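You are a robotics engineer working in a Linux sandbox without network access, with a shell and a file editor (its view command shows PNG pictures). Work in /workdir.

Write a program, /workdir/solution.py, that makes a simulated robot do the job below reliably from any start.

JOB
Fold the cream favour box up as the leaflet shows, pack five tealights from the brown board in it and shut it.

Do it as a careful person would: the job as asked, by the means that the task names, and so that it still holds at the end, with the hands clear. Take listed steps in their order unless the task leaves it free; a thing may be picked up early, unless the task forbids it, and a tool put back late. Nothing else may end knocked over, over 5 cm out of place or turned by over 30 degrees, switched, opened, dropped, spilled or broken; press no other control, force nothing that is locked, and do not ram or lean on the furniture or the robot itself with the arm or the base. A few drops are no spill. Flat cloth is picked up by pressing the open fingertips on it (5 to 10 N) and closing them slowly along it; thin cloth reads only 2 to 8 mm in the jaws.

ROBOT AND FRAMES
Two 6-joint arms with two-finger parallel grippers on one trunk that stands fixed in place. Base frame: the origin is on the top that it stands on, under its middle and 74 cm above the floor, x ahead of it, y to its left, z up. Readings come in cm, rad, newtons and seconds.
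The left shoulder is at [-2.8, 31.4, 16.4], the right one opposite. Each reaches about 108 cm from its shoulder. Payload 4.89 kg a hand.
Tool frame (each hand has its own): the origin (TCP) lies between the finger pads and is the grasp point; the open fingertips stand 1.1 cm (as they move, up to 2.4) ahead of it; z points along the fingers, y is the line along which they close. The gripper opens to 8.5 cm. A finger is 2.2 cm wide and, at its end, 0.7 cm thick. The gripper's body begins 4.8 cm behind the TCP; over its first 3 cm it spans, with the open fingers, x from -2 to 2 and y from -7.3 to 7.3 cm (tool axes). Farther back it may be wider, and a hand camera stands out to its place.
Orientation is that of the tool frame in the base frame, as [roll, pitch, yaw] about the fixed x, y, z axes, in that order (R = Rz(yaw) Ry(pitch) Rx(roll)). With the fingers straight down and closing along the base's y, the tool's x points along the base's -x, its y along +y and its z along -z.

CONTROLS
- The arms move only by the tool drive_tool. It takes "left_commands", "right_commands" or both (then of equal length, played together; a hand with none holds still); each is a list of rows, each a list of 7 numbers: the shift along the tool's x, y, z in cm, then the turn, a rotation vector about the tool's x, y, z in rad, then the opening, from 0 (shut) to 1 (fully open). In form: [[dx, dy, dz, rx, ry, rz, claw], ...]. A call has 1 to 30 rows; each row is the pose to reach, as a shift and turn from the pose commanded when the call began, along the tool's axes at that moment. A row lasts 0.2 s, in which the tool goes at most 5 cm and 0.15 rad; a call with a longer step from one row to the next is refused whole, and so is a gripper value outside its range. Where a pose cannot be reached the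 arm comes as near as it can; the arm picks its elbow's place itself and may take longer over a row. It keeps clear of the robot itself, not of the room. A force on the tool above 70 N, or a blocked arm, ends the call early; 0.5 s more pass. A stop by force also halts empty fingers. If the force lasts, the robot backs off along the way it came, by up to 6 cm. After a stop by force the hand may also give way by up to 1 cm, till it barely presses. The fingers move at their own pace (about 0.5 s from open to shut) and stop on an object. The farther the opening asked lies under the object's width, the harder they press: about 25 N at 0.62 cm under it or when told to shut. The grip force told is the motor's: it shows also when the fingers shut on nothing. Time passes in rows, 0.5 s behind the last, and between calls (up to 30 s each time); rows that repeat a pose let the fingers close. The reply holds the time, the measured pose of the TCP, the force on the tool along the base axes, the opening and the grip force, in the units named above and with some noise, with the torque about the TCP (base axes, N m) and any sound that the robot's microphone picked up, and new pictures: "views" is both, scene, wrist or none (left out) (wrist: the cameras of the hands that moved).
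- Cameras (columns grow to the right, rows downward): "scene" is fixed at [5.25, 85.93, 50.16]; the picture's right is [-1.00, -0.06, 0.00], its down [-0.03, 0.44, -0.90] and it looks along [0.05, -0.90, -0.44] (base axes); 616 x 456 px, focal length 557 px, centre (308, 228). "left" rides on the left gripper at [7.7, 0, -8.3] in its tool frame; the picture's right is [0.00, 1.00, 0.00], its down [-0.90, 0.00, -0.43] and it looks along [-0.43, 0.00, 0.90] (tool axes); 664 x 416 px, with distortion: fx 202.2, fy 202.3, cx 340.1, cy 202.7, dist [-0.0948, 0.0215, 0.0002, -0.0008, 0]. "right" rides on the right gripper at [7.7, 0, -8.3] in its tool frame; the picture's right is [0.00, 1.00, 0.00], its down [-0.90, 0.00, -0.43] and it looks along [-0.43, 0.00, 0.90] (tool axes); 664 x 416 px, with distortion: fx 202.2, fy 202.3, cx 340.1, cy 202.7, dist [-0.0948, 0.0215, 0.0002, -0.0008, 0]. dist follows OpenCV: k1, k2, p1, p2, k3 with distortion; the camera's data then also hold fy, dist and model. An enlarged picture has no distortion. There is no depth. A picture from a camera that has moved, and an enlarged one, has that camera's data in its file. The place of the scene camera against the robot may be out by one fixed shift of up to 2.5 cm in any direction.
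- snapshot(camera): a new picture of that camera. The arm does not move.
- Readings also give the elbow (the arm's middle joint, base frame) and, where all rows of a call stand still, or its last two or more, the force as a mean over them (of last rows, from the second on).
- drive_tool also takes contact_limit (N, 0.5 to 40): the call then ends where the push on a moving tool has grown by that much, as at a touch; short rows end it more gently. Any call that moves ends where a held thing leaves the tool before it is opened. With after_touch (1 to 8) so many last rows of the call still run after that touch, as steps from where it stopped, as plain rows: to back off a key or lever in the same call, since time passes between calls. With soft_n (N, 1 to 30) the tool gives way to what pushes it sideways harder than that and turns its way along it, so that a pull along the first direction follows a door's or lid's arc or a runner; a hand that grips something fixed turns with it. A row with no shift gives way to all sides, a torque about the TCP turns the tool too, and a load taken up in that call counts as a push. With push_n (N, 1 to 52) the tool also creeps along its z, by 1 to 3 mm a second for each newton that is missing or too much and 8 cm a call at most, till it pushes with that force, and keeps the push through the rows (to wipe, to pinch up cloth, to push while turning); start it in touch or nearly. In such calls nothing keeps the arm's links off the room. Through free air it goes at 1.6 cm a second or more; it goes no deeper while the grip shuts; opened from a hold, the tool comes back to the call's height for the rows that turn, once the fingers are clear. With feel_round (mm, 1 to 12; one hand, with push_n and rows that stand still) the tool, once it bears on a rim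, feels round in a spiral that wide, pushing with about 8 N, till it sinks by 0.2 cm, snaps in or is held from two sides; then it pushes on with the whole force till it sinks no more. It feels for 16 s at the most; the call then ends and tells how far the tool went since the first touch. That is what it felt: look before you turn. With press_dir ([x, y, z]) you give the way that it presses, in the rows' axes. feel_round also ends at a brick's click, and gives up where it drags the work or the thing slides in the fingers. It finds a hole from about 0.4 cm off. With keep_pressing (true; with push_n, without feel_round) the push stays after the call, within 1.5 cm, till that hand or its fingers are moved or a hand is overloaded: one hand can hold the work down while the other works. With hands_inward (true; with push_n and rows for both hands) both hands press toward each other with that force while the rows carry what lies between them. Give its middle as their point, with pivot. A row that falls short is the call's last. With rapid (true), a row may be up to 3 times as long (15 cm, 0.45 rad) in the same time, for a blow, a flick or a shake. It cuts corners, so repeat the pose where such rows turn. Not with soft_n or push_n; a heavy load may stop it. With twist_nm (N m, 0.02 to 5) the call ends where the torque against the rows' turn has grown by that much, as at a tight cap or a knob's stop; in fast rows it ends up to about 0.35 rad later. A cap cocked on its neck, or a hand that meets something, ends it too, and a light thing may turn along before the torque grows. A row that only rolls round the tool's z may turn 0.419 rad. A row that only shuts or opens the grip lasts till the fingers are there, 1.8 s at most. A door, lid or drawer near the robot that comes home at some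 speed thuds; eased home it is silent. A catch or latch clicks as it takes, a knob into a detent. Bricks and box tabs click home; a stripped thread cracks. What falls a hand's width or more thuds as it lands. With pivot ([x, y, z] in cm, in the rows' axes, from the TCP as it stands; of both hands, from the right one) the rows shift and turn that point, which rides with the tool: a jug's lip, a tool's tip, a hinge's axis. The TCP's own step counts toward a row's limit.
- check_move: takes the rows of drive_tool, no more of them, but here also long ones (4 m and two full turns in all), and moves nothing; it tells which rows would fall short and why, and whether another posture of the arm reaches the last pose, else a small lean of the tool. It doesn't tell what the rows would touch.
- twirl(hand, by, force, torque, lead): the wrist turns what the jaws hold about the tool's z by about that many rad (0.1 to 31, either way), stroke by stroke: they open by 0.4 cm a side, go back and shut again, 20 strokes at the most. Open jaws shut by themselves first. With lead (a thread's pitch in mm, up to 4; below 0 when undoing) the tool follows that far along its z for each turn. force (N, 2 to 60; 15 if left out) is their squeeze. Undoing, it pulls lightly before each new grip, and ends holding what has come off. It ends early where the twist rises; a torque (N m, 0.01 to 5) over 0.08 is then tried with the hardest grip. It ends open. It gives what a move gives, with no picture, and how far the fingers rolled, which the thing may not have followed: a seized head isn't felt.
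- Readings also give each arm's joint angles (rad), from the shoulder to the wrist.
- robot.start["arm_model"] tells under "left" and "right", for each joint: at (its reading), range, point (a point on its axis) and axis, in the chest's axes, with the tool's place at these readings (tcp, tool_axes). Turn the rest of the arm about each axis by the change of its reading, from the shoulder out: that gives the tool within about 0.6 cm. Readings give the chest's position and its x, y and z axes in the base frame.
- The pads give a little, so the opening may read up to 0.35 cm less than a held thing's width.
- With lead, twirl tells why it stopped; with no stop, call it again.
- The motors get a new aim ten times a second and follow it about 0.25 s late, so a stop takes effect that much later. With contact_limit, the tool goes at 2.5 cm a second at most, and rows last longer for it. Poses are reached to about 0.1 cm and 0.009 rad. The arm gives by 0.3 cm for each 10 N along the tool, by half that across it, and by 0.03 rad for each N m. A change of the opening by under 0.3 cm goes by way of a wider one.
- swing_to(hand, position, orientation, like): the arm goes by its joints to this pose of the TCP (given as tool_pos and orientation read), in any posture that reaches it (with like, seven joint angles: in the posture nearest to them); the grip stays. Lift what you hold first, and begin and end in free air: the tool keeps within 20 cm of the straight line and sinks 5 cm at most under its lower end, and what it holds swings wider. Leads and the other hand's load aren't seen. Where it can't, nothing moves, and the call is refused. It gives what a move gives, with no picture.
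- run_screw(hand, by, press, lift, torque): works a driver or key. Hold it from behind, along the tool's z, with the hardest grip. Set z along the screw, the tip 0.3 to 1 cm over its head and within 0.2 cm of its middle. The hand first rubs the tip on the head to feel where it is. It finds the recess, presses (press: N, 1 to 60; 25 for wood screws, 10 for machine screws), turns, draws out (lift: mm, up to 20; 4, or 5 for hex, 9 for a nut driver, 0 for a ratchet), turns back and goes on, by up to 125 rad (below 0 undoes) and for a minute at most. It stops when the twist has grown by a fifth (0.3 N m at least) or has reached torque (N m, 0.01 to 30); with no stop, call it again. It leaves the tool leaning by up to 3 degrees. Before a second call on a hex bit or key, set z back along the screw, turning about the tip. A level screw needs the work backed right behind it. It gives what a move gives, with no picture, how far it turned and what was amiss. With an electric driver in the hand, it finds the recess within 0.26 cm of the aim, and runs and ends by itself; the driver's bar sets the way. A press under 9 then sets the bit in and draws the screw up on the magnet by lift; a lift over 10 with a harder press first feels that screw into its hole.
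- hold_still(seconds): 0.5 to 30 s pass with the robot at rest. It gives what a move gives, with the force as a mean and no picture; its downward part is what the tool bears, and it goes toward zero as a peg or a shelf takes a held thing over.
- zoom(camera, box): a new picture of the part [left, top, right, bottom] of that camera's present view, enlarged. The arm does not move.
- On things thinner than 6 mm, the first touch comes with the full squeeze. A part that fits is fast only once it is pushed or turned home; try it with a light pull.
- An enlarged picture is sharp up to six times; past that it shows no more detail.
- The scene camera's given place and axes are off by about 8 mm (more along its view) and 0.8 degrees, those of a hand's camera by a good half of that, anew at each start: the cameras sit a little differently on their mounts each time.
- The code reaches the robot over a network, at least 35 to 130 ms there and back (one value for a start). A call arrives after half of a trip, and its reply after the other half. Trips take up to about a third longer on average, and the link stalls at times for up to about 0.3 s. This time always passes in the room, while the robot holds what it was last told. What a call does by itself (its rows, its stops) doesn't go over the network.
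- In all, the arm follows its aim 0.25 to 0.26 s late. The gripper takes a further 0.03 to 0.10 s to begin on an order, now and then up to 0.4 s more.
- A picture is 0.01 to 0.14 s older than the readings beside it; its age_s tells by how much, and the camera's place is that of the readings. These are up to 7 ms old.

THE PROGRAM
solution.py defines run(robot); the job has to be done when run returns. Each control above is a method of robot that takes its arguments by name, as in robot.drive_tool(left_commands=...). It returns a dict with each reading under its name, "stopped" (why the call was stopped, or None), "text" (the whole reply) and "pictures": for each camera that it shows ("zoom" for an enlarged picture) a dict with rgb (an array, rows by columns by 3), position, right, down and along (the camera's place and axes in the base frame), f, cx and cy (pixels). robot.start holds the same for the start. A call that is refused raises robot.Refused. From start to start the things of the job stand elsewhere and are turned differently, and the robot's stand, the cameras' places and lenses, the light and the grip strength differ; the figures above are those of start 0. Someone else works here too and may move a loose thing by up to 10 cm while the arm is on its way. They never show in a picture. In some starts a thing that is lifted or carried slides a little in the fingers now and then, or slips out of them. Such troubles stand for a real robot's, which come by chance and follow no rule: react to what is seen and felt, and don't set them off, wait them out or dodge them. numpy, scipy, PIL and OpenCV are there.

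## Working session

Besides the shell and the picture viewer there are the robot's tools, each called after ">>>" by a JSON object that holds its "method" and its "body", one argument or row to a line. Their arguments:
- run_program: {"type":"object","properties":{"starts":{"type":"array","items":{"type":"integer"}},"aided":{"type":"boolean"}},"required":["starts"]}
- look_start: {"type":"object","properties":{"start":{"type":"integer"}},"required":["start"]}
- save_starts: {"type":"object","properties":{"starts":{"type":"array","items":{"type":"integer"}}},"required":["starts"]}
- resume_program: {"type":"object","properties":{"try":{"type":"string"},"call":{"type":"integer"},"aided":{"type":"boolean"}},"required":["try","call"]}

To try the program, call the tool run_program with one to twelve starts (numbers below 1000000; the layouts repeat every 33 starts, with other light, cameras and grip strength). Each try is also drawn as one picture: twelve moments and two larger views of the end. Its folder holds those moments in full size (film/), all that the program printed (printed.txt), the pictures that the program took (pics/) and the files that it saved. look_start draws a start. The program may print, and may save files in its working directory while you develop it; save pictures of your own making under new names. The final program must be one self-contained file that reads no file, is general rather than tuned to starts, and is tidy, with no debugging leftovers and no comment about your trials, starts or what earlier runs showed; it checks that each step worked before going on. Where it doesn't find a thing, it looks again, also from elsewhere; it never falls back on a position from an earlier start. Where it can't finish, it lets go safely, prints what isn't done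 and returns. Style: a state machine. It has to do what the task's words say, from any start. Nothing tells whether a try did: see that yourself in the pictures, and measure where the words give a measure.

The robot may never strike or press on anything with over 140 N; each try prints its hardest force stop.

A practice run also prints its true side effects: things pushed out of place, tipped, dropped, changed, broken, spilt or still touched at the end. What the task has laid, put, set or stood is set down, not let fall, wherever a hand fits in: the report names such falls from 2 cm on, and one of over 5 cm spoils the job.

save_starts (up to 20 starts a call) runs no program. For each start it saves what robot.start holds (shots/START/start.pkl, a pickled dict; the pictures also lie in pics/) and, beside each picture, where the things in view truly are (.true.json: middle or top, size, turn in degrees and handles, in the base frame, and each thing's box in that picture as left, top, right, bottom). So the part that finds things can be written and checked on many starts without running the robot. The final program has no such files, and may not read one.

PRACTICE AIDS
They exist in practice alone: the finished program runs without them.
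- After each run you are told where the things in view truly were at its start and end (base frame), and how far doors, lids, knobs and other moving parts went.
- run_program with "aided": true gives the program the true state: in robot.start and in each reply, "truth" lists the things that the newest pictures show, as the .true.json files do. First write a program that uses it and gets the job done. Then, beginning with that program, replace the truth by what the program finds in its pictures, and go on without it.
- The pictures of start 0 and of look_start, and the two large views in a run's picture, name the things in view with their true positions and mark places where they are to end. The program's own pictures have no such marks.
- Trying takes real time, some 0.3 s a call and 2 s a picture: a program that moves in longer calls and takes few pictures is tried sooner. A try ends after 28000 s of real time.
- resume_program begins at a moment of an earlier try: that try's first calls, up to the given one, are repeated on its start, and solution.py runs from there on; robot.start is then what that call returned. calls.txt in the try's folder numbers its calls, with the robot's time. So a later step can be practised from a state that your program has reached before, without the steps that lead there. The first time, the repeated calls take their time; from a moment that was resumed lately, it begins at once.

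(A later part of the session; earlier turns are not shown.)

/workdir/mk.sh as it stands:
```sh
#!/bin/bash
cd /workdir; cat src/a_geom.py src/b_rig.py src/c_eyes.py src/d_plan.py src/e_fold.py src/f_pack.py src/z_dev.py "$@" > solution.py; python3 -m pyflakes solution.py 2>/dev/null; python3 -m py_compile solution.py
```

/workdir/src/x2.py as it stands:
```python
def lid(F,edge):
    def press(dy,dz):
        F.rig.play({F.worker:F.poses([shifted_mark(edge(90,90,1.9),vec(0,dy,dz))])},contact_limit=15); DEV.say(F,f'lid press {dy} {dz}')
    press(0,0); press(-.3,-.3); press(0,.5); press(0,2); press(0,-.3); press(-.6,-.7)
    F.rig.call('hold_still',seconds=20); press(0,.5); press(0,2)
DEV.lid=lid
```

```bash
cd /workdir; cat src/a_geom.py src/b_rig.py
```

```text
"""Fold the favour box as its leaflet shows, pack five tealights in it and shut it.

Lengths are in cm and angles in degrees, except joint angles. For every fold one hand presses the
card down while the other bends a panel well past its final angle, since creases spring back.
"""
import re
from collections import namedtuple

import cv2
import numpy as np
from scipy import ndimage, optimize
from scipy.spatial.transform import Rotation

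X, Y, Z = np.eye(3)
Pose = namedtuple('Pose', 'p R w')  # TCP position, tool axes, opening


class Trouble(Exception):
    """A step cannot go on as planned."""


# ---------------------------------------------------------------- geometry

def norm(v):
    return np.linalg.norm(v, axis=-1)


def unit(v):
    v = np.asarray(v, float)
    return v / np.maximum(norm(v), 1e-9)[..., None]


def sind(a):
    return np.sin(np.radians(a))


def cosd(a):
    return np.cos(np.radians(a))


def rot(axis, angle):
    return Rotation.from_rotvec(unit(axis) * np.radians(angle)).as_matrix()


def rot_z(angle):
    c, s = cosd(angle), sind(angle)
    o = 0 * c
    return np.stack([np.stack(row, -1) for row in ((c, -s, o), (s, c, o), (o, o, o + 1))], -2)


def turn_between(a, b):
    return Rotation.from_matrix(a.T @ b).as_rotvec()


def frame(z, y):
    """Tool axes with the fingers along z, closing as nearly along y as they can."""
    z = unit(z)
    y = unit(y - z * (y * z).sum(-1, keepdims=True))
    return np.stack([np.cross(y, z), y, z], -1)


def apply(R, p):
    return (R @ np.asarray(p, float)[..., None])[..., 0]


def vec(*parts):
    return np.stack(np.broadcast_arrays(*parts), -1).astype(float)


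def chain(a, b, n):
    return [a + (b - a) * t for t in np.linspace(0, 1, n)]


def rect(x0, x1, y0, y1):
    return [(x0, y0), (x1, y0), (x1, y1), (x0, y1)]


def to_world(place, points):
    """Points (n, 3) of a thing that stands at place = (x, y, yaw), or at each of many places."""
    place = np.asarray(place, float)
    return points @ np.swapaxes(rot_z(place[..., 2]), -1, -2) + (place * [1, 1, 0])[..., None, :]


def to_local(place, points):
    place = np.asarray(place, float)
    return (points - (place * [1, 1, 0])[..., None, :]) @ rot_z(place[..., 2])


def pose_at(place, pose):
    place = np.asarray(place, float)
    turn = rot_z(place[..., 2])
    return Pose(apply(turn, pose.p) + place * [1, 1, 0], turn @ pose.R, pose.w)


def shifted(pose, step):
    return pose._replace(p=pose.p + step)


def gaps(a, ra, b, rb):
    """Smallest distance between two sets of spheres."""
    a, b = a.astype('f'), b.astype('f')
    d = a @ np.swapaxes(-2 * b, -1, -2)
    d += (a * a).sum(-1)[..., :, None]
    d += (b * b).sum(-1)[..., None, :]
    np.sqrt(np.abs(d, out=d), out=d)
    d -= np.add.outer(ra + np.zeros(a.shape[-2]), rb + np.zeros(b.shape[-2])).astype('f')
    return d.reshape(*d.shape[:-2], -1).min(-1)


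def least(*values):
    return np.minimum.reduce(np.broadcast_arrays(*values))


def search(score, low, high, enough, rng, first=1200, rounds=14):
    """Evolutionary search in a box. score(candidates, floor) may skip what falls under floor."""
    low, high = np.array(low, float), np.array(high, float)
    new = rng.uniform(low, high, (first, len(low)))
    best, values = new[:0], np.zeros(0)
    for i in range(rounds):
        values = np.r_[values, score(new, values[-1] if i else -15)]
        order = np.argsort(-values)[:40]
        best, values = np.r_[best, new][order], values[order]
        if values[0] > enough:
            break
        steps = rng.normal(size=(400, len(low))) * (rng.random((400, len(low))) < .4)
        new = np.clip(best[rng.integers(0, 40, 400)] + steps * (high - low) * .15 * .85 ** i, low, high)
    return values[0], best[0]


# ---------------------------------------------------------------- the robot's shape
# The left arm (side -1) mirrors the right one (side 1). An arm is a string of spheres:
# foot, shoulder, upper arm, elbow, forearm, wrist, gripper, camera and fingers.

FOOT = np.array([6, -42, 16.4])
JOINT_LOW = np.array([-1.6, -1.5, .4, -1, .45, -2.95])
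JOINT_HIGH = np.array([2.3, 1.8, 2.76, 4.6, 2.7, 2.95])
RADII = np.repeat([10.4, 8.3, 6.1, 8.2, 7, 5.2, 4.6, 6.4, 4.6, 4.7, 3.8, 4.6, 4.1, 2.7, 1.2, 1.5, 1.2],
                  [4, 4, 7, 5, 3, 1, 3, 4, 2, 2, 1, 2, 3, 1, 1, 6, 4])
UPPER, ELBOW, WRIST, HAND, TIPS = 8, 17, 29, 36, 49
MAST = np.array(chain(vec(0, 0, 10), vec(-17, 0, 80), 24) + chain(vec(-10, 0, 10), vec(6, 0, 10), 7)
                + [vec(0, 0, 4), vec(-17, 0, 82)])
MAST_RADII = np.repeat([3.2, 2.7, 4.8, 10], [24, 7, 1, 1])
TIP_CORNERS = np.array([[x, y, 0] for x in (1.1, -1.1) for y in (.65, -.65)])
STIFFNESS = 30  # N per cm


def tip_length(width):
    """How far the fingertips stand ahead of the TCP at this opening."""
    return 2.4 - 5.715 * (.995 - np.sqrt(1 - ((np.asarray(width) / 2 - .577) / 5.715) ** 2))


def tip_at(point, R, width):
    return Pose(point - tip_length(width) * R[..., 2], R, width)


def inverse(side, pose):
    """Joint angles for a pose, and whether they are usable."""
    mirror = np.array([1, side, 1.])
    z, x = pose.R[..., 2] * mirror, pose.R[..., 0] * mirror
    centre = pose.p * mirror - 24.2 * z - FOOT
    radius = norm(centre[..., :2])
    q1 = np.arctan2(centre[..., 1], centre[..., 0]) - np.arcsin(np.minimum(13.4 / radius, 1))
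    q1 = (q1 + 2.2) % (2 * np.pi) - 2.2
    out = vec(np.cos(q1), np.sin(q1), 0)
    across = np.cross(Z, out)
    q5 = np.arccos(np.clip((z * across).sum(-1), -1, 1))
    link = unit(np.cross(z, across))
    pitch = np.arctan2(-link[..., 2], (link * out).sum(-1))
    wrist = centre - 10 * link
    u, h = (wrist * out).sum(-1), wrist[..., 2]
    bend = (u * u + h * h - 42.5 ** 2 - 39.2 ** 2) / (2 * 42.5 * 39.2)
    q3 = np.arccos(np.clip(bend, -1, 1))
    q2 = np.arctan2(u, h) - np.arctan2(39.2 * np.sin(q3), 42.5 + 39.2 * np.cos(q3))
    q4 = (q2 + q3 - pitch + 1.335) % (2 * np.pi) - 1.335
    q6 = np.arctan2((np.cross(-link, x) * z).sum(-1), (-link * x).sum(-1))
    q = vec(q1, q2, q3, q4, q5, q6)
    return q, joints_usable(q) & (radius > 14)


def joints_usable(q, slack=0.):
    """Within the limits and away from singular postures."""
    q2, q23, pitch = q[..., 1], q[..., 1] + q[..., 2], q[..., 1] + q[..., 2] - q[..., 3]
    reach = 42.5 * np.sin(q2) + 39.2 * np.sin(q23) + 10 * np.cos(pitch)
    return (q > JOINT_LOW - slack).all(-1) & (q < JOINT_HIGH + slack).all(-1) & (reach > 8 - 30 * slack)


def forward(side, q, width=0.):
    """The tool's pose and the arm's spheres at these joint angles."""
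    q1, q2, q3, q4, q5, q6 = (q[..., i, None] for i in range(6))
    out = np.cos(q1) * X + np.sin(q1) * Y
    n = np.cross(Z, out)
    upper = np.sin(q2) * out + np.cos(q2) * Z
    fore = np.sin(q2 + q3) * out + np.cos(q2 + q3) * Z
    pitch = q2 + q3 - q4
    link = np.cos(pitch) * out - np.sin(pitch) * Z
    z = n * np.cos(q5) - (np.sin(pitch) * out + np.cos(pitch) * Z) * np.sin(q5)
    x = -link * np.cos(q6) - np.cross(z, link) * np.sin(q6)
    y = np.cross(z, x)
    foot = FOOT + 0 * out
    shoulder, elbow = foot + 13.8 * n, foot + .7 * n + 42.5 * upper
    wrist1 = elbow + 39.2 * fore
    wrist2 = wrist1 + 12.7 * n
    wrist3 = wrist2 + 10 * link
    tcp = wrist3 + 24.2 * z
    w = np.asarray(width, float)[..., None]
    tip = tcp + tip_length(w) * z
    spheres = (chain(foot - 10 * Z, foot + 2 * Z, 4) + chain(shoulder - 10 * n, shoulder + 2 * n, 4)
               + chain(shoulder + 4 * upper, shoulder + 40 * upper, 9) + chain(elbow + 2 * n, elbow + 14 * n, 3)
               + chain(elbow + fore, elbow + 36 * fore, 9) + chain(wrist1 - 2 * n, wrist1 + 12 * n, 4)
               + chain(wrist2 + 3 * link, wrist2 + 11 * link, 3) + chain(wrist3 - 2 * z, wrist3 + 15.5 * z, 5)
               + [tcp + 8.2 * x - 9.4 * z, tcp + 5.5 * x - 12 * z]
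               + [point for s in (1, -1) for point in chain(tip + s * (w / 2 + 1.8) * y - 5.3 * z,
                                                            tcp + s * (4.9 + .08 * w) * y - (6.6 + .28 * w) * z, 3)]
               + [tip + s * (w / 2 + .3) * y - h * z for s in (1, -1) for h in (1.2, 3)])
    mirror = np.array([1, side, 1.])
    x, z = x * mirror, z * mirror
    return Pose(tcp * mirror, np.stack([x, np.cross(z, x), z], -1), width), np.stack(spheres, -2) * mirror


def arm_gap(a, b):
    return np.minimum(gaps(a[..., ELBOW:, :], RADII[ELBOW:], b, RADII),
                      gaps(a[..., :ELBOW, :], RADII[:ELBOW], b[..., ELBOW:, :], RADII[ELBOW:]))


# ---------------------------------------------------------------- the box's shape
# Box frame: origin in the middle of the base, y toward the lid. A state maps panels to fold angles.

CARD = .3
Panel = namedtuple('Panel', 'parent hinge out length outline')
PANELS = {
    'base': Panel(None, 0 * X, X, 0, rect(-8.66, 8.66, -6.69, 6.66)),
    'front wall': Panel('base', -6.69 * Y, -Y, 5.29, rect(-8.66, 8.66, -11.98, -6.69)),
    'wall top': Panel('front wall', -11.98 * Y, -Y, .68, rect(-8.66, 8.66, -12.66, -11.98)),
    'inner wall': Panel('wall top', -12.66 * Y, -Y, 5.24, rect(-8.3, 8.3, -17.9, -12.66)),
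    'back wall': Panel('base', 6.66 * Y, Y, 5.28, rect(-8.66, 8.66, 6.66, 11.94)),
    'lid': Panel('back wall', 11.94 * Y, Y, 12.46, rect(-8.18, 8.18, 11.94, 24.25)),
    'flap': Panel('lid', 24.25 * Y, Y, 4.45, [(-8.1, 24.25), (8.1, 24.25), (7, 28.7), (-7, 28.7)]),
}
for sx, hand in ((-1, 'left'), (1, 'right')):
    PANELS[hand + ' side'] = Panel('base', sx * 8.66 * X, sx * X, 5.26, rect(sx * 8.66, sx * 13.92, -6.31, 6.31))
    PANELS[hand + ' wing'] = Panel('lid', sx * 8.18 * X, sx * X, 4., [
        (sx * x, y) for x, y in ((8.18, 12.5), (10.6, 14.5), (12.2, 18), (12.2, 22.5), (8.18, 23.8))])
    for sy, end in ((-1, 'front'), (1, 'back')):
        PANELS[f'{hand} {end} ear'] = Panel(hand + ' side', sy * 6.31 * Y, sy * Y, 5.9, [
            (sx * x, sy * y) for x, y in ((9, 6.31), (13.7, 6.31), (13.7, 10.7), (12.2, 12.2), (9, 12.2))])
SIDES = ['left side', 'right side']
EARS = ['left front ear', 'right front ear', 'left back ear', 'right back ear']
FRONT = ['front wall', 'wall top', 'inner wall']
LID_FLAPS = ['left wing', 'right wing', 'flap']


def folded(name, points, state):
    """Where points of a panel of the flat blank come to lie."""
    points = np.array(points, float)
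    while name != 'base':
        panel = PANELS[name]
        if state.get(name):
            hinge = panel.hinge + CARD / 2 * Z
            points = hinge + (points - hinge) @ rot(np.cross(panel.out, Z), state[name]).T
        name = panel.parent
    return points


def standing_sides(state):
    return [name for name in SIDES if state.get(name, 0) > 50]


def along(outline, step):
    corners = np.array(outline, float)
    return np.concatenate([np.linspace(a, b, int(norm(b - a) / step) + 1, endpoint=False)
                           for a, b in zip(corners, np.roll(corners, -1, 0))])


def thinned(points):
    return points[np.unique(np.round(points / 1.5), axis=0, return_index=True)[1]]


def box_points(state):
    return thinned(np.concatenate([folded(name, vec(*along(panel.outline, 2.2).T, CARD / 2), state)
                                   for name, panel in PANELS.items()]))


def raised(points):
    return np.r_[points[points[:, 2] > 1.5], [-50 * Z]]


# ---------------------------------------------------------------- the room

BOARD = np.array([8.5, 12, .9])  # half width, half length, thickness
LEAFLET = np.array([21, 9.65, 26.5])  # half width, half depth, height
LIGHT_RADIUS, LIGHT_HEIGHT = 2.1, 2.


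class Room:
    """Where things were last seen, and how much room that leaves."""

    def __init__(self):
        self.box = self.board = self.leaflet = None  # places (x, y, yaw)
        self.state = {}
        self.lights = np.zeros((0, 3))  # middles of the tealights outside the box
        self.table = None  # x of its back and front edge

    def table_gap(self, points):
        return np.minimum(points[..., 0] - self.table[0], self.table[1] - points[..., 0])

    def leaflet_gap(self, points, radii):
        if self.leaflet is None:
            return (points[..., 2] - radii - LEAFLET[2]).min(-1)
        x, y, z = np.moveaxis(to_local(self.leaflet, points), -1, 0)
        slope = .551 * z - .834 * (y + LEAFLET[1]) - .5
        return (np.maximum.reduce([abs(x) - LEAFLET[0], abs(y) - LEAFLET[1], z - LEAFLET[2], slope]) - radii).min(-1)

    def arm_gap(self, spheres):
        """Room round an arm. It stays over the table; only an elbow on the box's side may overhang."""
        def part(first, last=None):
            return spheres[..., first:last, :], RADII[first:last]
        x, y, z = np.moveaxis(part(UPPER)[0], -1, 0)
        r = RADII[UPPER:]
        y = abs(y) if self.board is None else y * np.sign(self.board[1])
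        gap = least(gaps(*part(32), *part(0, 14)), gaps(*part(WRIST, 31), *part(0, 4)) + 2,
                    gaps(*part(UPPER), MAST, MAST_RADII), (z - r)[..., :TIPS - UPPER].min(-1),
                    (least(60 - x, 34 + x, 61 - y, 78 + y) - r).min(-1), self.leaflet_gap(*part(WRIST)))
        return gap

    def light_gap(self, spheres, lights=None):
        lights = self.lights if lights is None else lights
        return gaps(spheres[..., HAND:, :], RADII[HAND:], np.r_[lights, [-50 * Z]], 1.5)

    def box_gap(self, places, points):
        """Room round the box's points at each of these places. Flat card slides under the robot."""
        world, z = to_world(places, points), points[:, 2]
        beside = abs(to_local(self.board, world))[..., :2] - BOARD[:2]
        beside = norm(np.maximum(beside, 0)) + np.minimum(beside.max(-1), 0)
        feet = norm(np.abs(world[..., :2] * [0, 1]) + world[..., :2] * [1, 0] - [FOOT[0], -FOOT[1]])
        high = z > 6.5
        return least(self.leaflet_gap(world, 0), np.maximum(beside, z - 3).min(-1),
                     (norm(world[..., :2]) - 5 + 20 * (z < .8)).min(-1), (feet - 10.8 + 11 * (z < 2)).min(-1),
                     gaps(world[:, high], 0, MAST, MAST_RADII) if high.any() else 9,
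                     gaps(world, 0, np.r_[self.lights, [-50 * Z]], LIGHT_RADIUS),
                     self.table_gap(places) - 7)


# ---------------------------------------------------------------- moving

class Arm:
    def __init__(self, name, reply):
        self.name, self.side = name, 1 if name == 'right' else -1
        self.holding = False
        self.read(reply)
        self.aim = self.pose

    def read(self, reply):
        def get(key):
            return np.array(reply[f'{self.name}_{key}'], float)
        axes = Rotation.from_euler('xyz', get('orientation')).as_matrix()
        self.pose = Pose(get('tool_pos'), axes, float(np.clip(get('gripper_width'), 0, 8.5)))
        self.force = get('ft_force')
        self.q = np.delete(get('joint angles'), 2)

    def spheres(self):
        return forward(self.side, self.q, self.pose.w)[1]


class Rig:
    """Both arms, moved along checked paths."""

    def __init__(self, robot, room):
        self.robot, self.room = robot, room
        self.arms = [Arm('left', robot.start), Arm('right', robot.start)]
        self.rng = np.random.default_rng(0)
        self.lost_hold = False

    def other(self, arm):
        return self.arms[arm is self.arms[0]]

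    def call(self, name, **arguments):
        try:
            reply = getattr(self.robot, name)(**arguments)
        except self.robot.Refused as why:
            raise Trouble(f'{name} was refused: {why}')
        DEV.called(name, reply)  #DEV
        for arm in self.arms:
            if arm.name + '_tool_pos' in reply:
                arm.read(reply)
        return reply

    def play(self, paths, step=4., turn=.14, wait=0, **options):
        """Move the arms through poses. A hand that holds the card down keeps pressing meanwhile.
        Returns whether a contact limit ended the move."""
        count = len(next(iter(paths.values())))
        paths = {**{arm: [arm.aim] * count for arm in self.arms if arm.holding}, **paths}
        rows = {arm: [arm.aim] for arm in paths}
        for i in range(count):
            legs = {arm: (rows[arm][-1], path[i], turn_between(rows[arm][-1].R, path[i].R))
                    for arm, path in paths.items()}
            n = int(max(max(norm(b.p - a.p) / step, norm(r) / turn) for a, b, r in legs.values()) + .999) or 1
            for arm, (a, b, r) in legs.items():
                rows[arm] += [Pose(a.p + (b.p - a.p) * t, a.R @ Rotation.from_rotvec(r * t).as_matrix(), b.w)
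                              for t in np.arange(1, n + 1) / n]
        rows = {arm: poses[1:] + poses[-1:] * wait for arm, poses in rows.items()}
        while any(rows.values()):
            n = min(next((i for i, pose in enumerate(poses[:30]) if norm(turn_between(arm.aim.R, pose.R)) > 2.6),
                         min(30, len(poses))) for arm, poses in rows.items())
            commands = {arm.name + '_commands': [
                [*map(float, arm.aim.R.T @ (p - arm.aim.p)), *map(float, turn_between(arm.aim.R, R)), float(w / 8.5)]
                for p, R, w in poses[:n]] for arm, poses in rows.items()}
            reply = self.call('drive_tool', views='none', **commands, **options)
            stopped = reply['stopped'] or ('out of reach' in reply['text'] and 'a pose was out of reach')
            if not stopped:
                for arm in rows:
                    arm.aim, rows[arm] = rows[arm][n - 1], rows[arm][n:]
                continue
            DEV.log('   stop:', stopped[:400], '|', DEV.extra(reply), *[a.q for a in rows])  #DEV
            for arm in rows:
                arm.aim = arm.pose._replace(w=arm.aim.w)
            if 'left the tool' in stopped:
                self.lost_hold = True
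                done = int(re.search(r'row (\d+)', stopped)[1]) - 1
                return self.play({arm: poses[done:] for arm, poses in rows.items()}, 4.9, .149, **options)
            if 'as much as was asked' in stopped:
                return True
            raise Trouble(stopped)
        return False

    def spheres_at(self, arm, poses):
        """The arm's spheres at these poses, and the room round each."""
        poses = Pose(*map(np.array, zip(*poses)))
        q, usable = inverse(arm.side, poses)
        spheres = forward(arm.side, q, poses.w)[1]
        return spheres, np.where(usable, self.room.arm_gap(spheres), -20)

    def path_gap(self, arm, poses):
        """The room round an arm along these poses, with the other arm parked at its best."""
        spheres, gap = self.spheres_at(arm, poses)
        q = inverse(arm.side, Pose(*map(np.array, zip(*poses))))[0]
        if gap.min() < 0 or abs(np.diff(q, axis=0)).max(initial=0) > 2:
            return min(gap.min(), -1)
        return min(gap.min(), self.parkings(self.other(arm), spheres[::3])[2].max() - 1)

    def parkings(self, arm, others):
        """Raised postures of an arm: joint angles, poses, and their gaps to these spheres of the other arm."""
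        q = np.array([[q1, -.12, bend, bend - .12, np.pi / 2, np.clip(arm.q[5], -1.5, 1.5)]
                      for q1 in (1.7, 1.3, .9, .5, 0, -.4) for bend in (1.2, .7)])
        poses, spheres = forward(arm.side, q, np.zeros(len(q)))
        gap = arm_gap(others[:, None], spheres[None]).min(0)
        return q, poses, np.where(self.room.arm_gap(spheres) > 1.5, gap, -20)

    def route(self, arm, goal, width, margin):
        """Joint angles along a free way to goal, by two random trees; None if there is none."""
        start, others = arm.q, self.other(arm).spheres()
        box = np.zeros((1, 3)) if self.room.box is None else to_world(self.room.box, box_points(self.room.state))

        def line(a, b):
            return np.linspace(a, b, int(abs(a - b).max() / .04) + 2)

        def clearance(q):
            spheres = forward(arm.side, q, width + 0 * q[:, 0])[1]
            hand, radii = spheres[:, WRIST:], RADII[WRIST:]
            return least(self.room.arm_gap(spheres), arm_gap(spheres, others), (hand[..., 2] - radii).min(-1) - 6,
                         gaps(hand, radii, raised(box), 0))

        def free(q):
            need = least(margin, ends[0] - .3 + 4 * abs(q - start).max(1), ends[1] - .3 + 4 * abs(q - goal).max(1))
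            return (clearance(q) > need) & joints_usable(q, .08)

        def nearest(tree, q):
            return min(tree, key=lambda branch: abs(branch[-1] - q).sum())

        ends = clearance(np.array([start, goal]))
        if arm_gap(forward(arm.side, goal, width)[1], others) < .2:
            return None
        trees, way = [[[start]], [[goal]]], [start, goal]
        if not free(line(start, goal)).all():
            for i in range(600):
                growing, facing = trees[i % 2], trees[1 - i % 2]
                q = growing[self.rng.integers(len(growing))][-1] + self.rng.normal(size=6) * [.4, .3, .3, .3, .2, .4]
                branch = nearest(growing, q)
                leg = line(branch[-1], q)
                reached = np.cumprod(free(leg)).sum()
                if reached < 3:
                    continue
                growing.append(branch + [leg[reached - 1]])
                meeting = nearest(facing, leg[reached - 1])
                if free(line(leg[reached - 1], meeting[-1])).all():
                    way = (growing[-1] + meeting[::-1])[::-1 if i % 2 else 1]
                    break
            else:
                return None
        legs, i = [], 0
        while i < len(way) - 1:
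            j = next((j for j in range(len(way) - 1, i + 1, -1) if free(line(way[i], way[j])).all()), i + 1)
            legs.append(line(way[i], way[j]))
            i = j
        return np.concatenate(legs)

    def travel(self, arm, goal, may_park=True):
        """Bring a hand through free air to a pose."""
        q, usable = inverse(arm.side, goal)
        if not usable:
            raise Trouble('a pose is out of reach')
        for margin in (3, 1.5):
            way = self.route(arm, q, max(goal.w, arm.pose.w), margin)
            if way is not None:
                break
        else:
            if not may_park or self.other(arm).holding:
                raise Trouble(f'no free way for the {arm.name} arm')
            self.park(self.other(arm), forward(arm.side, np.linspace(arm.q, q, 8), np.zeros(8))[1])
            return self.travel(arm, goal, False)
        p, R, _ = forward(arm.side, way)[0]
        rows = [0]
        for i in range(1, len(way) - 1):
            if norm(p[i + 1] - p[rows[-1]]) > 4.8 or norm(turn_between(R[rows[-1]], R[i + 1])) > .148:
                rows.append(i)
        self.play({arm: [Pose(p[i], R[i], goal.w) for i in rows[1:]] + [goal]}, 4.9, .149, wait=1)
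        arm.aim = arm.pose._replace(w=goal.w)

    def park(self, arm, others, first=True):
        """Take an arm up out of the way of these spheres of the other arm."""
        q, poses, gap = self.parkings(arm, others)
        blocked = self.parkings(arm, self.other(arm).spheres()[None])[2] < 2
        best = np.argmax(least(3 * gap - 6, gap, 7) - .3 * abs(q - arm.q).max(1) - abs(q[:, 0] - .6) - blocked * (2 if first else 30))
        if blocked[best] and first:
            self.park(self.other(arm), forward(arm.side, q[best][None], np.zeros(1))[1], False)
        self.travel(arm, Pose(poses.p[best], poses.R[best], 0.), False)

    def make_way(self, arm, poses):
        """Park the other arm if it stands near these poses."""
        spheres, idle = self.spheres_at(arm, poses)[0], self.other(arm)
        if arm_gap(spheres, idle.spheres()).min() < 5:
            self.park(idle, spheres)
```

```bash
cd /workdir; ./mk.sh src/y_truth.py src/x1.py src/x2.py; cat src/c_eyes.py src/d_plan.py
```

```text
# ---------------------------------------------------------------- looking

class Eyes:
    def __init__(self, rig):
        self.rig, self.room = rig, rig.room

    def go_look(self, target, yaws, heights, favourite=None):
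        """Bring a hand's camera over a point, with the other hand out of the view. Returns the arm."""
        rig, options = self.rig, []
        for arm in rig.arms:
            for rank, height in enumerate(heights):
                for yaw in yaws:
                    for lean in (0, -15, 15):
                        R = rot_z(yaw) @ frame(vec(0, sind(lean), -cosd(lean)), Y)
                        pose = Pose(target - height * R[:, 2] - 3 * R[:, 0], R, 0.)
                        turn = abs(inverse(arm.side, pose)[0] - arm.q).max()
                        value = min(rig.path_gap(arm, [pose]), 3) - .3 * rank - .03 * abs(lean) - .1 * turn
                        options.append((value + .4 * (arm is favourite), arm, pose))
        value, arm, pose = max(options, key=lambda option: option[0])
        if value < 0:
            raise Trouble('no hand can look from there')
        idle, spheres = rig.other(arm), rig.spheres_at(arm, [pose])[0]
        sight = np.array(chain(target, pose.p, 5))
        if arm_gap(spheres, idle.spheres()).min() < 5 or gaps(idle.spheres()[ELBOW:], RADII[ELBOW:], sight, 0) < 14:
            rig.park(idle, spheres)
        rig.travel(arm, pose)
        return arm


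# ---------------------------------------------------------------- planning the folds
# A Mark says where the working fingertip's leading corner is to be, in the box frame.

Mark = namedtuple('Mark', 'point state width normal roll lean', defaults=(0., None, 0., 0.))
HOVER, WALL_HEIGHT = 9, 5.6
ON_WALL = dict(hold=(-7, 7, -6.4, -6.4), on_wall=True)
# How far a panel is bent, and where it then comes to rest.
BENDS = {**dict.fromkeys(SIDES, (161, 90)), **dict.fromkeys(EARS, (150, 87)),
         'left wing': (166, 95), 'right wing': (166, 95), 'flap': (181, 105)}


def shifted_mark(mark, step):
    return mark._replace(point=mark.point + step)


def hovering(mark):
    return mark._replace(point=np.r_[mark.point[:2], max(HOVER, mark.point[2] + 3)])


class Task:
    """Something to do at the box. A stance is a vector of the choices left free, within self.bounds;
    self.start and self.swept are the box's points before and during the work."""

    def clearance(self, room, side, places, stances, floor):
        """The smallest gap that each stance leaves; those under floor need not be exact."""
        raise NotImplementedError

    def plan(self, room, rng, shift_box):
        """The best (clearance, box place, stance, working side), with the box where it is or moved."""
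        span = np.array([14, 16, 50. * bool(standing_sides(room.state))]) * shift_box
        here = room.box[None]
        now, swept = min(.5, room.box_gap(here, self.start)[0]), room.box_gap(here, self.swept)[0] + 1.5

        def score(side, trials, floor):
            places, stances = trials[:, :3], trials[:, 3:]
            if not shift_box:
                return np.minimum(swept, self.clearance(room, side, places, stances, floor))
            gap, cost = room.box_gap(places, self.swept) + 1, .02 * norm((places - here) * [1, 1, .25])
            rows = gap - cost > floor
            if rows.any():
                on_way = [room.box_gap(here + (places[rows] - here) * t, self.start) - now + 2.2 for t in (.33, .67)]
                gap[rows] = least(gap[rows], *on_way, self.clearance(room, side, places[rows], stances[rows], floor))
            return gap - cost

        found = []
        for side in (1, -1) if room.box[1] > 0 else (-1, 1):
            value, best = search(lambda trials, floor: score(side, trials, floor),
                                 np.r_[room.box - span, self.bounds[0]], np.r_[room.box + span, self.bounds[1]],
                                 2.3, rng, *((3000, 22) if shift_box else (1200, 12)))
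            found.append((value, best[:3], best[3:], side))
            if value > 2.2:
                break
        return max(found, key=lambda result: result[0])


class Fold(Task):
    """A two-handed fold. Its stance: where along the edge the finger works, its lean outward and
    sideways, its roll; where the other hand presses, its lean and roll."""

    def __init__(self, name, out, marks, along=(0, 0), hold=(-6.5, 6.5, -4.5, 4.5), lean=(-10, -2),
                 rolls=(90, 270), offset=5., on_wall=False, alone=()):
        self.name, self.out, self.across = name, out, np.cross(Z, out)
        self.marks, self.held = [*marks, *alone], len(marks)
        self.rolls, self.offset, self.on_wall = np.array(rolls, float), offset, on_wall
        self.bounds = np.array([along, lean, (-25, 25), (0, len(rolls) - .001), hold[:2], hold[2:],
                                (-.6, .6), (-.6, -.2 if on_wall else .6), (-180, 180)], float).T
        shapes = [box_points(mark.state) for mark in self.marks]
        self.start, self.swept = shapes[0], thinned(np.concatenate(shapes))
        self.shapes = [raised(shape) for shape in shapes]
        self.swept_held = thinned(np.concatenate(self.shapes[:self.held]))
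        if on_wall:
            self.swept_held = np.r_[self.swept_held[self.swept_held[:, 2] > 6.5], [-50 * Z]]

    def work(self, stance, mark):
        """The working hand's pose. As it rolls for a pinch, it also comes upright."""
        tilt = np.tan(np.radians(stance[..., 1:3] * [1 - mark.roll / 90, 1] + [mark.lean, 0]))
        roll = self.rolls[stance[..., 3].astype(int)] + mark.roll * np.sign(stance[..., 3] - 2)
        R = frame(-Z - tilt @ [self.out, self.across], rot_z(roll) @ self.out)
        corners = TIP_CORNERS @ np.swapaxes(R, -1, -2)
        if mark.normal is None:
            lead = np.take_along_axis(corners, (corners @ (self.out + Z)).argmin(-1)[..., None, None], -2)[..., 0, :]
            lead = lead - mark.width / 2 * R[..., 1] * np.sign(R[..., 1] @ self.out)[..., None]
        else:
            reach = (corners @ mark.normal).max(-1) + np.maximum(0, -2 * R[..., 2] @ mark.normal)
            lead = reach[..., None] * mark.normal
        return tip_at(mark.point - lead + stance[..., :1] * abs(self.across), R, mark.width)

    def hold(self, stance, height=0.):
        """The pressing hand's pose: on flat card, or with its lowest corner on the front wall's top."""
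        R = frame(-vec(stance[..., 6], stance[..., 7], 1), rot_z(stance[..., 8]) @ Y)
        corners = TIP_CORNERS @ np.swapaxes(R, -1, -2)
        lowest = np.take_along_axis(corners, corners[..., 2].argmin(-1)[..., None, None], -2)[..., 0, :]
        point = vec(stance[..., 4], stance[..., 5], (WALL_HEIGHT if self.on_wall else CARD) + height)
        return tip_at(point - lowest * [0, self.on_wall, 1], R, 0.)

    def clearance(self, room, side, places, stances, floor):
        def arm(arm_side, rows, pose, shape, last):
            q, usable = inverse(arm_side, pose_at(places[rows], pose))
            spheres = forward(arm_side, q, pose.w + 0 * q[:, 0])[1]
            card = gaps(to_local(places[rows], spheres[:, HAND:last]), RADII[HAND:last], shape, 0)
            gap = least(room.arm_gap(spheres), room.light_gap(spheres), 2 * card if last is None else card + 2)
            return spheres, np.where(usable, gap, -20), q[:, 5]

        lean = norm(stances[:, 6:8])
        cost = .15 * lean ** 2 + 1e-4 * stances[:, 2] ** 2
        line = (self.marks[0].point + stances[:, :1] * abs(self.across)) @ self.across
        rows = np.arange(len(places))
        holder, gap, _ = arm(-side, rows, self.hold(stances), self.swept_held, None)
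        gap = least(gap, 2.5, 9 - 10 * lean, 2 + self.offset - abs(stances[:, 4:6] @ self.across[:2] - line))
        for pose in (self.hold(stances), self.work(stances, self.marks[0]))[:2 if self.marks[0].point[2] < 1 else 1]:
            gap = np.minimum(gap, room.table_gap(pose_at(places, pose).p) - .5)
        rolls = np.zeros(len(rows))
        for i, (mark, shape) in enumerate(zip(self.marks, self.shapes)):
            rows = rows[gap[rows] - cost[rows] > floor]
            if len(rows):
                worker, free, roll = arm(side, rows, self.work(stances[rows], mark), shape, TIPS)
                free, rolls[rows] = np.where(i * abs(roll - rolls[rows]) > i * 3.2, -20, free), roll
                gap[rows] = least(gap[rows], free, arm_gap(worker, holder[rows]) if i < self.held else 9)
        return gap - cost


class Edge:
    """Marks for a finger that works at the free edge of a panel. Under upright the edge rests against
    the finger's side, past upright the fingertip bears on the panel's outer face."""

    def __init__(self, name, state):
        self.name, self.state, self.panel = name, state, PANELS[name]

    def bent(self, angle, wall):
        if self.name == 'inner wall':
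            return {**self.state, 'front wall': wall, 'wall top': angle * .55, 'inner wall': angle * .45}
        if self.name == 'lid':
            return {**self.state, 'back wall': wall, 'lid': angle}
        state = {**self.state, self.name: angle}
        if self.name.endswith('side') and angle > 135:
            state.update({ear: 2 * (135 - angle) for ear in PANELS if PANELS[ear].parent == self.name})
        return state

    def __call__(self, angle, wall=0., overlap=1.1, push=0.):
        state, panel = self.bent(angle, wall), self.panel
        past = angle + wall > 90
        point = folded(self.name, panel.hinge + (panel.length - overlap * past) * panel.out, state)
        if not past:
            point[2] = max(point[2] - overlap, .1 if angle and overlap > .5 else -.1)
        return Mark(point - push * panel.out, state)


def flap_fold(name, state):
    edge, now, top = Edge(name, state), state.get(name, 0), BENDS[name][0]
    marks = [edge(now, push=-1), edge(60), edge(110), edge(top), hovering(edge(now, push=-1)), hovering(edge(75, push=-1))]
    along = (19.3, 21.3) if name.endswith('wing') else (-5, 5)
    hold = (-6.5, 6.5, -4.5, 4.5) if name.endswith('side') else (-6, 6, 13.5, 22)
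    return Fold(name, edge.panel.out, marks, along, hold)


class PinchFold(Fold):
    """The fingers hold a standing panel from above, at a point of the blank, and turn with it."""

    def __init__(self, name, panel, point, up, state, angles, **options):
        self.panel, self.point, self.up, self.state = panel, point + CARD / 2 * Z, up, state
        self.now, self.top, self.rest = angles
        marks = [self.mark(self.now, 2.5), *(self.mark(angle) for angle in np.linspace(self.now, self.top, 5)[1:]),
                 hovering(self.mark(self.now, 2.5)), hovering(self.mark(self.rest, 2.5))]
        super().__init__(name, up, marks, lean=(0, 0), rolls=(0, 180), offset=30, **options)

    def bent(self, angle):
        return {**self.state, self.name: angle}

    def mark(self, angle, width=0.):
        state = self.bent(angle)
        point, higher, beside = folded(self.panel, [self.point, self.point + self.up, self.point + Z], state)
        return Mark(point, state, width, frame(point - higher, beside - point))

    def work(self, stance, mark):
        lean = frame(vec(sind(stance[..., 2]), 0, cosd(stance[..., 2])), Y)
        R = mark.normal @ lean @ rot_z(self.rolls[stance[..., 3].astype(int)])
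        return tip_at(mark.point, R, CARD)._replace(w=mark.width)


class EarFold(PinchFold):
    """Held like this, an ear does not push its side over."""

    def __init__(self, name, state):
        self.name, self.side = name, PANELS[name].parent
        up = PANELS[self.side].out
        hold = (-6.5, 6.5, -4.5, 10) if 'front' in name else (-6.5, 6.5, -10, 4.5)
        super().__init__(name, name, 11.7 * up + 10.3 * PANELS[name].out, up, state,
                         (state.get(name, 0), *BENDS[name]), hold=hold)

    def bent(self, angle):
        return {**super().bent(angle), self.side: np.interp(angle - self.now, (0, 30), (self.state[self.side], 89))}


class BackFold(PinchFold):
    """Lifts the lid by a wing. That breaks the back wall's crease, which a push on the lid would not."""

    def __init__(self, wing, state):
        self.name, up = 'back wall', PANELS[wing].out
        super().__init__(self.name, wing, 10.3 * up + 19.6 * Y, up, state, (state.get(self.name, 0), 62, 30), **ON_WALL)


def crease_mark(state, *angles):
    """Shut fingers on the inner wall, so near its crease that the narrow wall top bends instead."""
    state = {**state, **dict(zip(FRONT, angles))}
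    return Mark(folded('inner wall', PANELS['inner wall'].hinge - .7 * Y, state), state, roll=90)


def pinch_mark(state, y, z, width, lean=0.):
    """The inner finger's pad at (y, z), the outer one beyond the front wall."""
    return Mark(vec(0, y + .65, z), {**state, 'front wall': 90, 'wall top': 90, 'inner wall': 45}, width,
                roll=90, lean=lean)


def front_angles(state):
    return state.get('front wall', 0), state.get('wall top', 0) + state.get('inner wall', 0)


def front_fold(state):
    edge, (wall, bend) = Edge('inner wall', state), front_angles(state)
    first, behind = edge(bend, wall, push=-1), crease_mark(state, 20, 10, 5)
    marks = [first, edge(70), edge(70, 40), edge(70, 86), hovering(first)] if wall < 30 else []
    marks += [hovering(behind)._replace(roll=45), hovering(behind), behind, crease_mark(state, 90, 90, 28),
              pinch_mark(state, -4.2, 6.6, 6.5, 18), pinch_mark(state, -5.8, 1, 1), hovering(pinch_mark(state, -5, 0, 3))]
    return Fold('inner wall', -Y, marks, (-2, 2), (-6.5, 6.5, 1.5, 5), (-8, -1), (90, 270, 90, 270), 6)


def lid_fold(state):
    edge, lid, wall = Edge('lid', state), state.get('lid', 0), state.get('back wall', 0)
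    first = edge(lid, wall, 3.5, -2)
    marks = [first, edge(lid, (wall + 90) / 2, 2.5), edge(max(lid, 12), 90, 1.9), edge(42, 90, 1.9), hovering(first)]
    return Fold('lid', Y, marks, (-5.5, 5.5), offset=11, **ON_WALL,
                alone=[edge(68, 90, 1.9), edge(90, 90, 1.9), hovering(edge(90, 90))])
```

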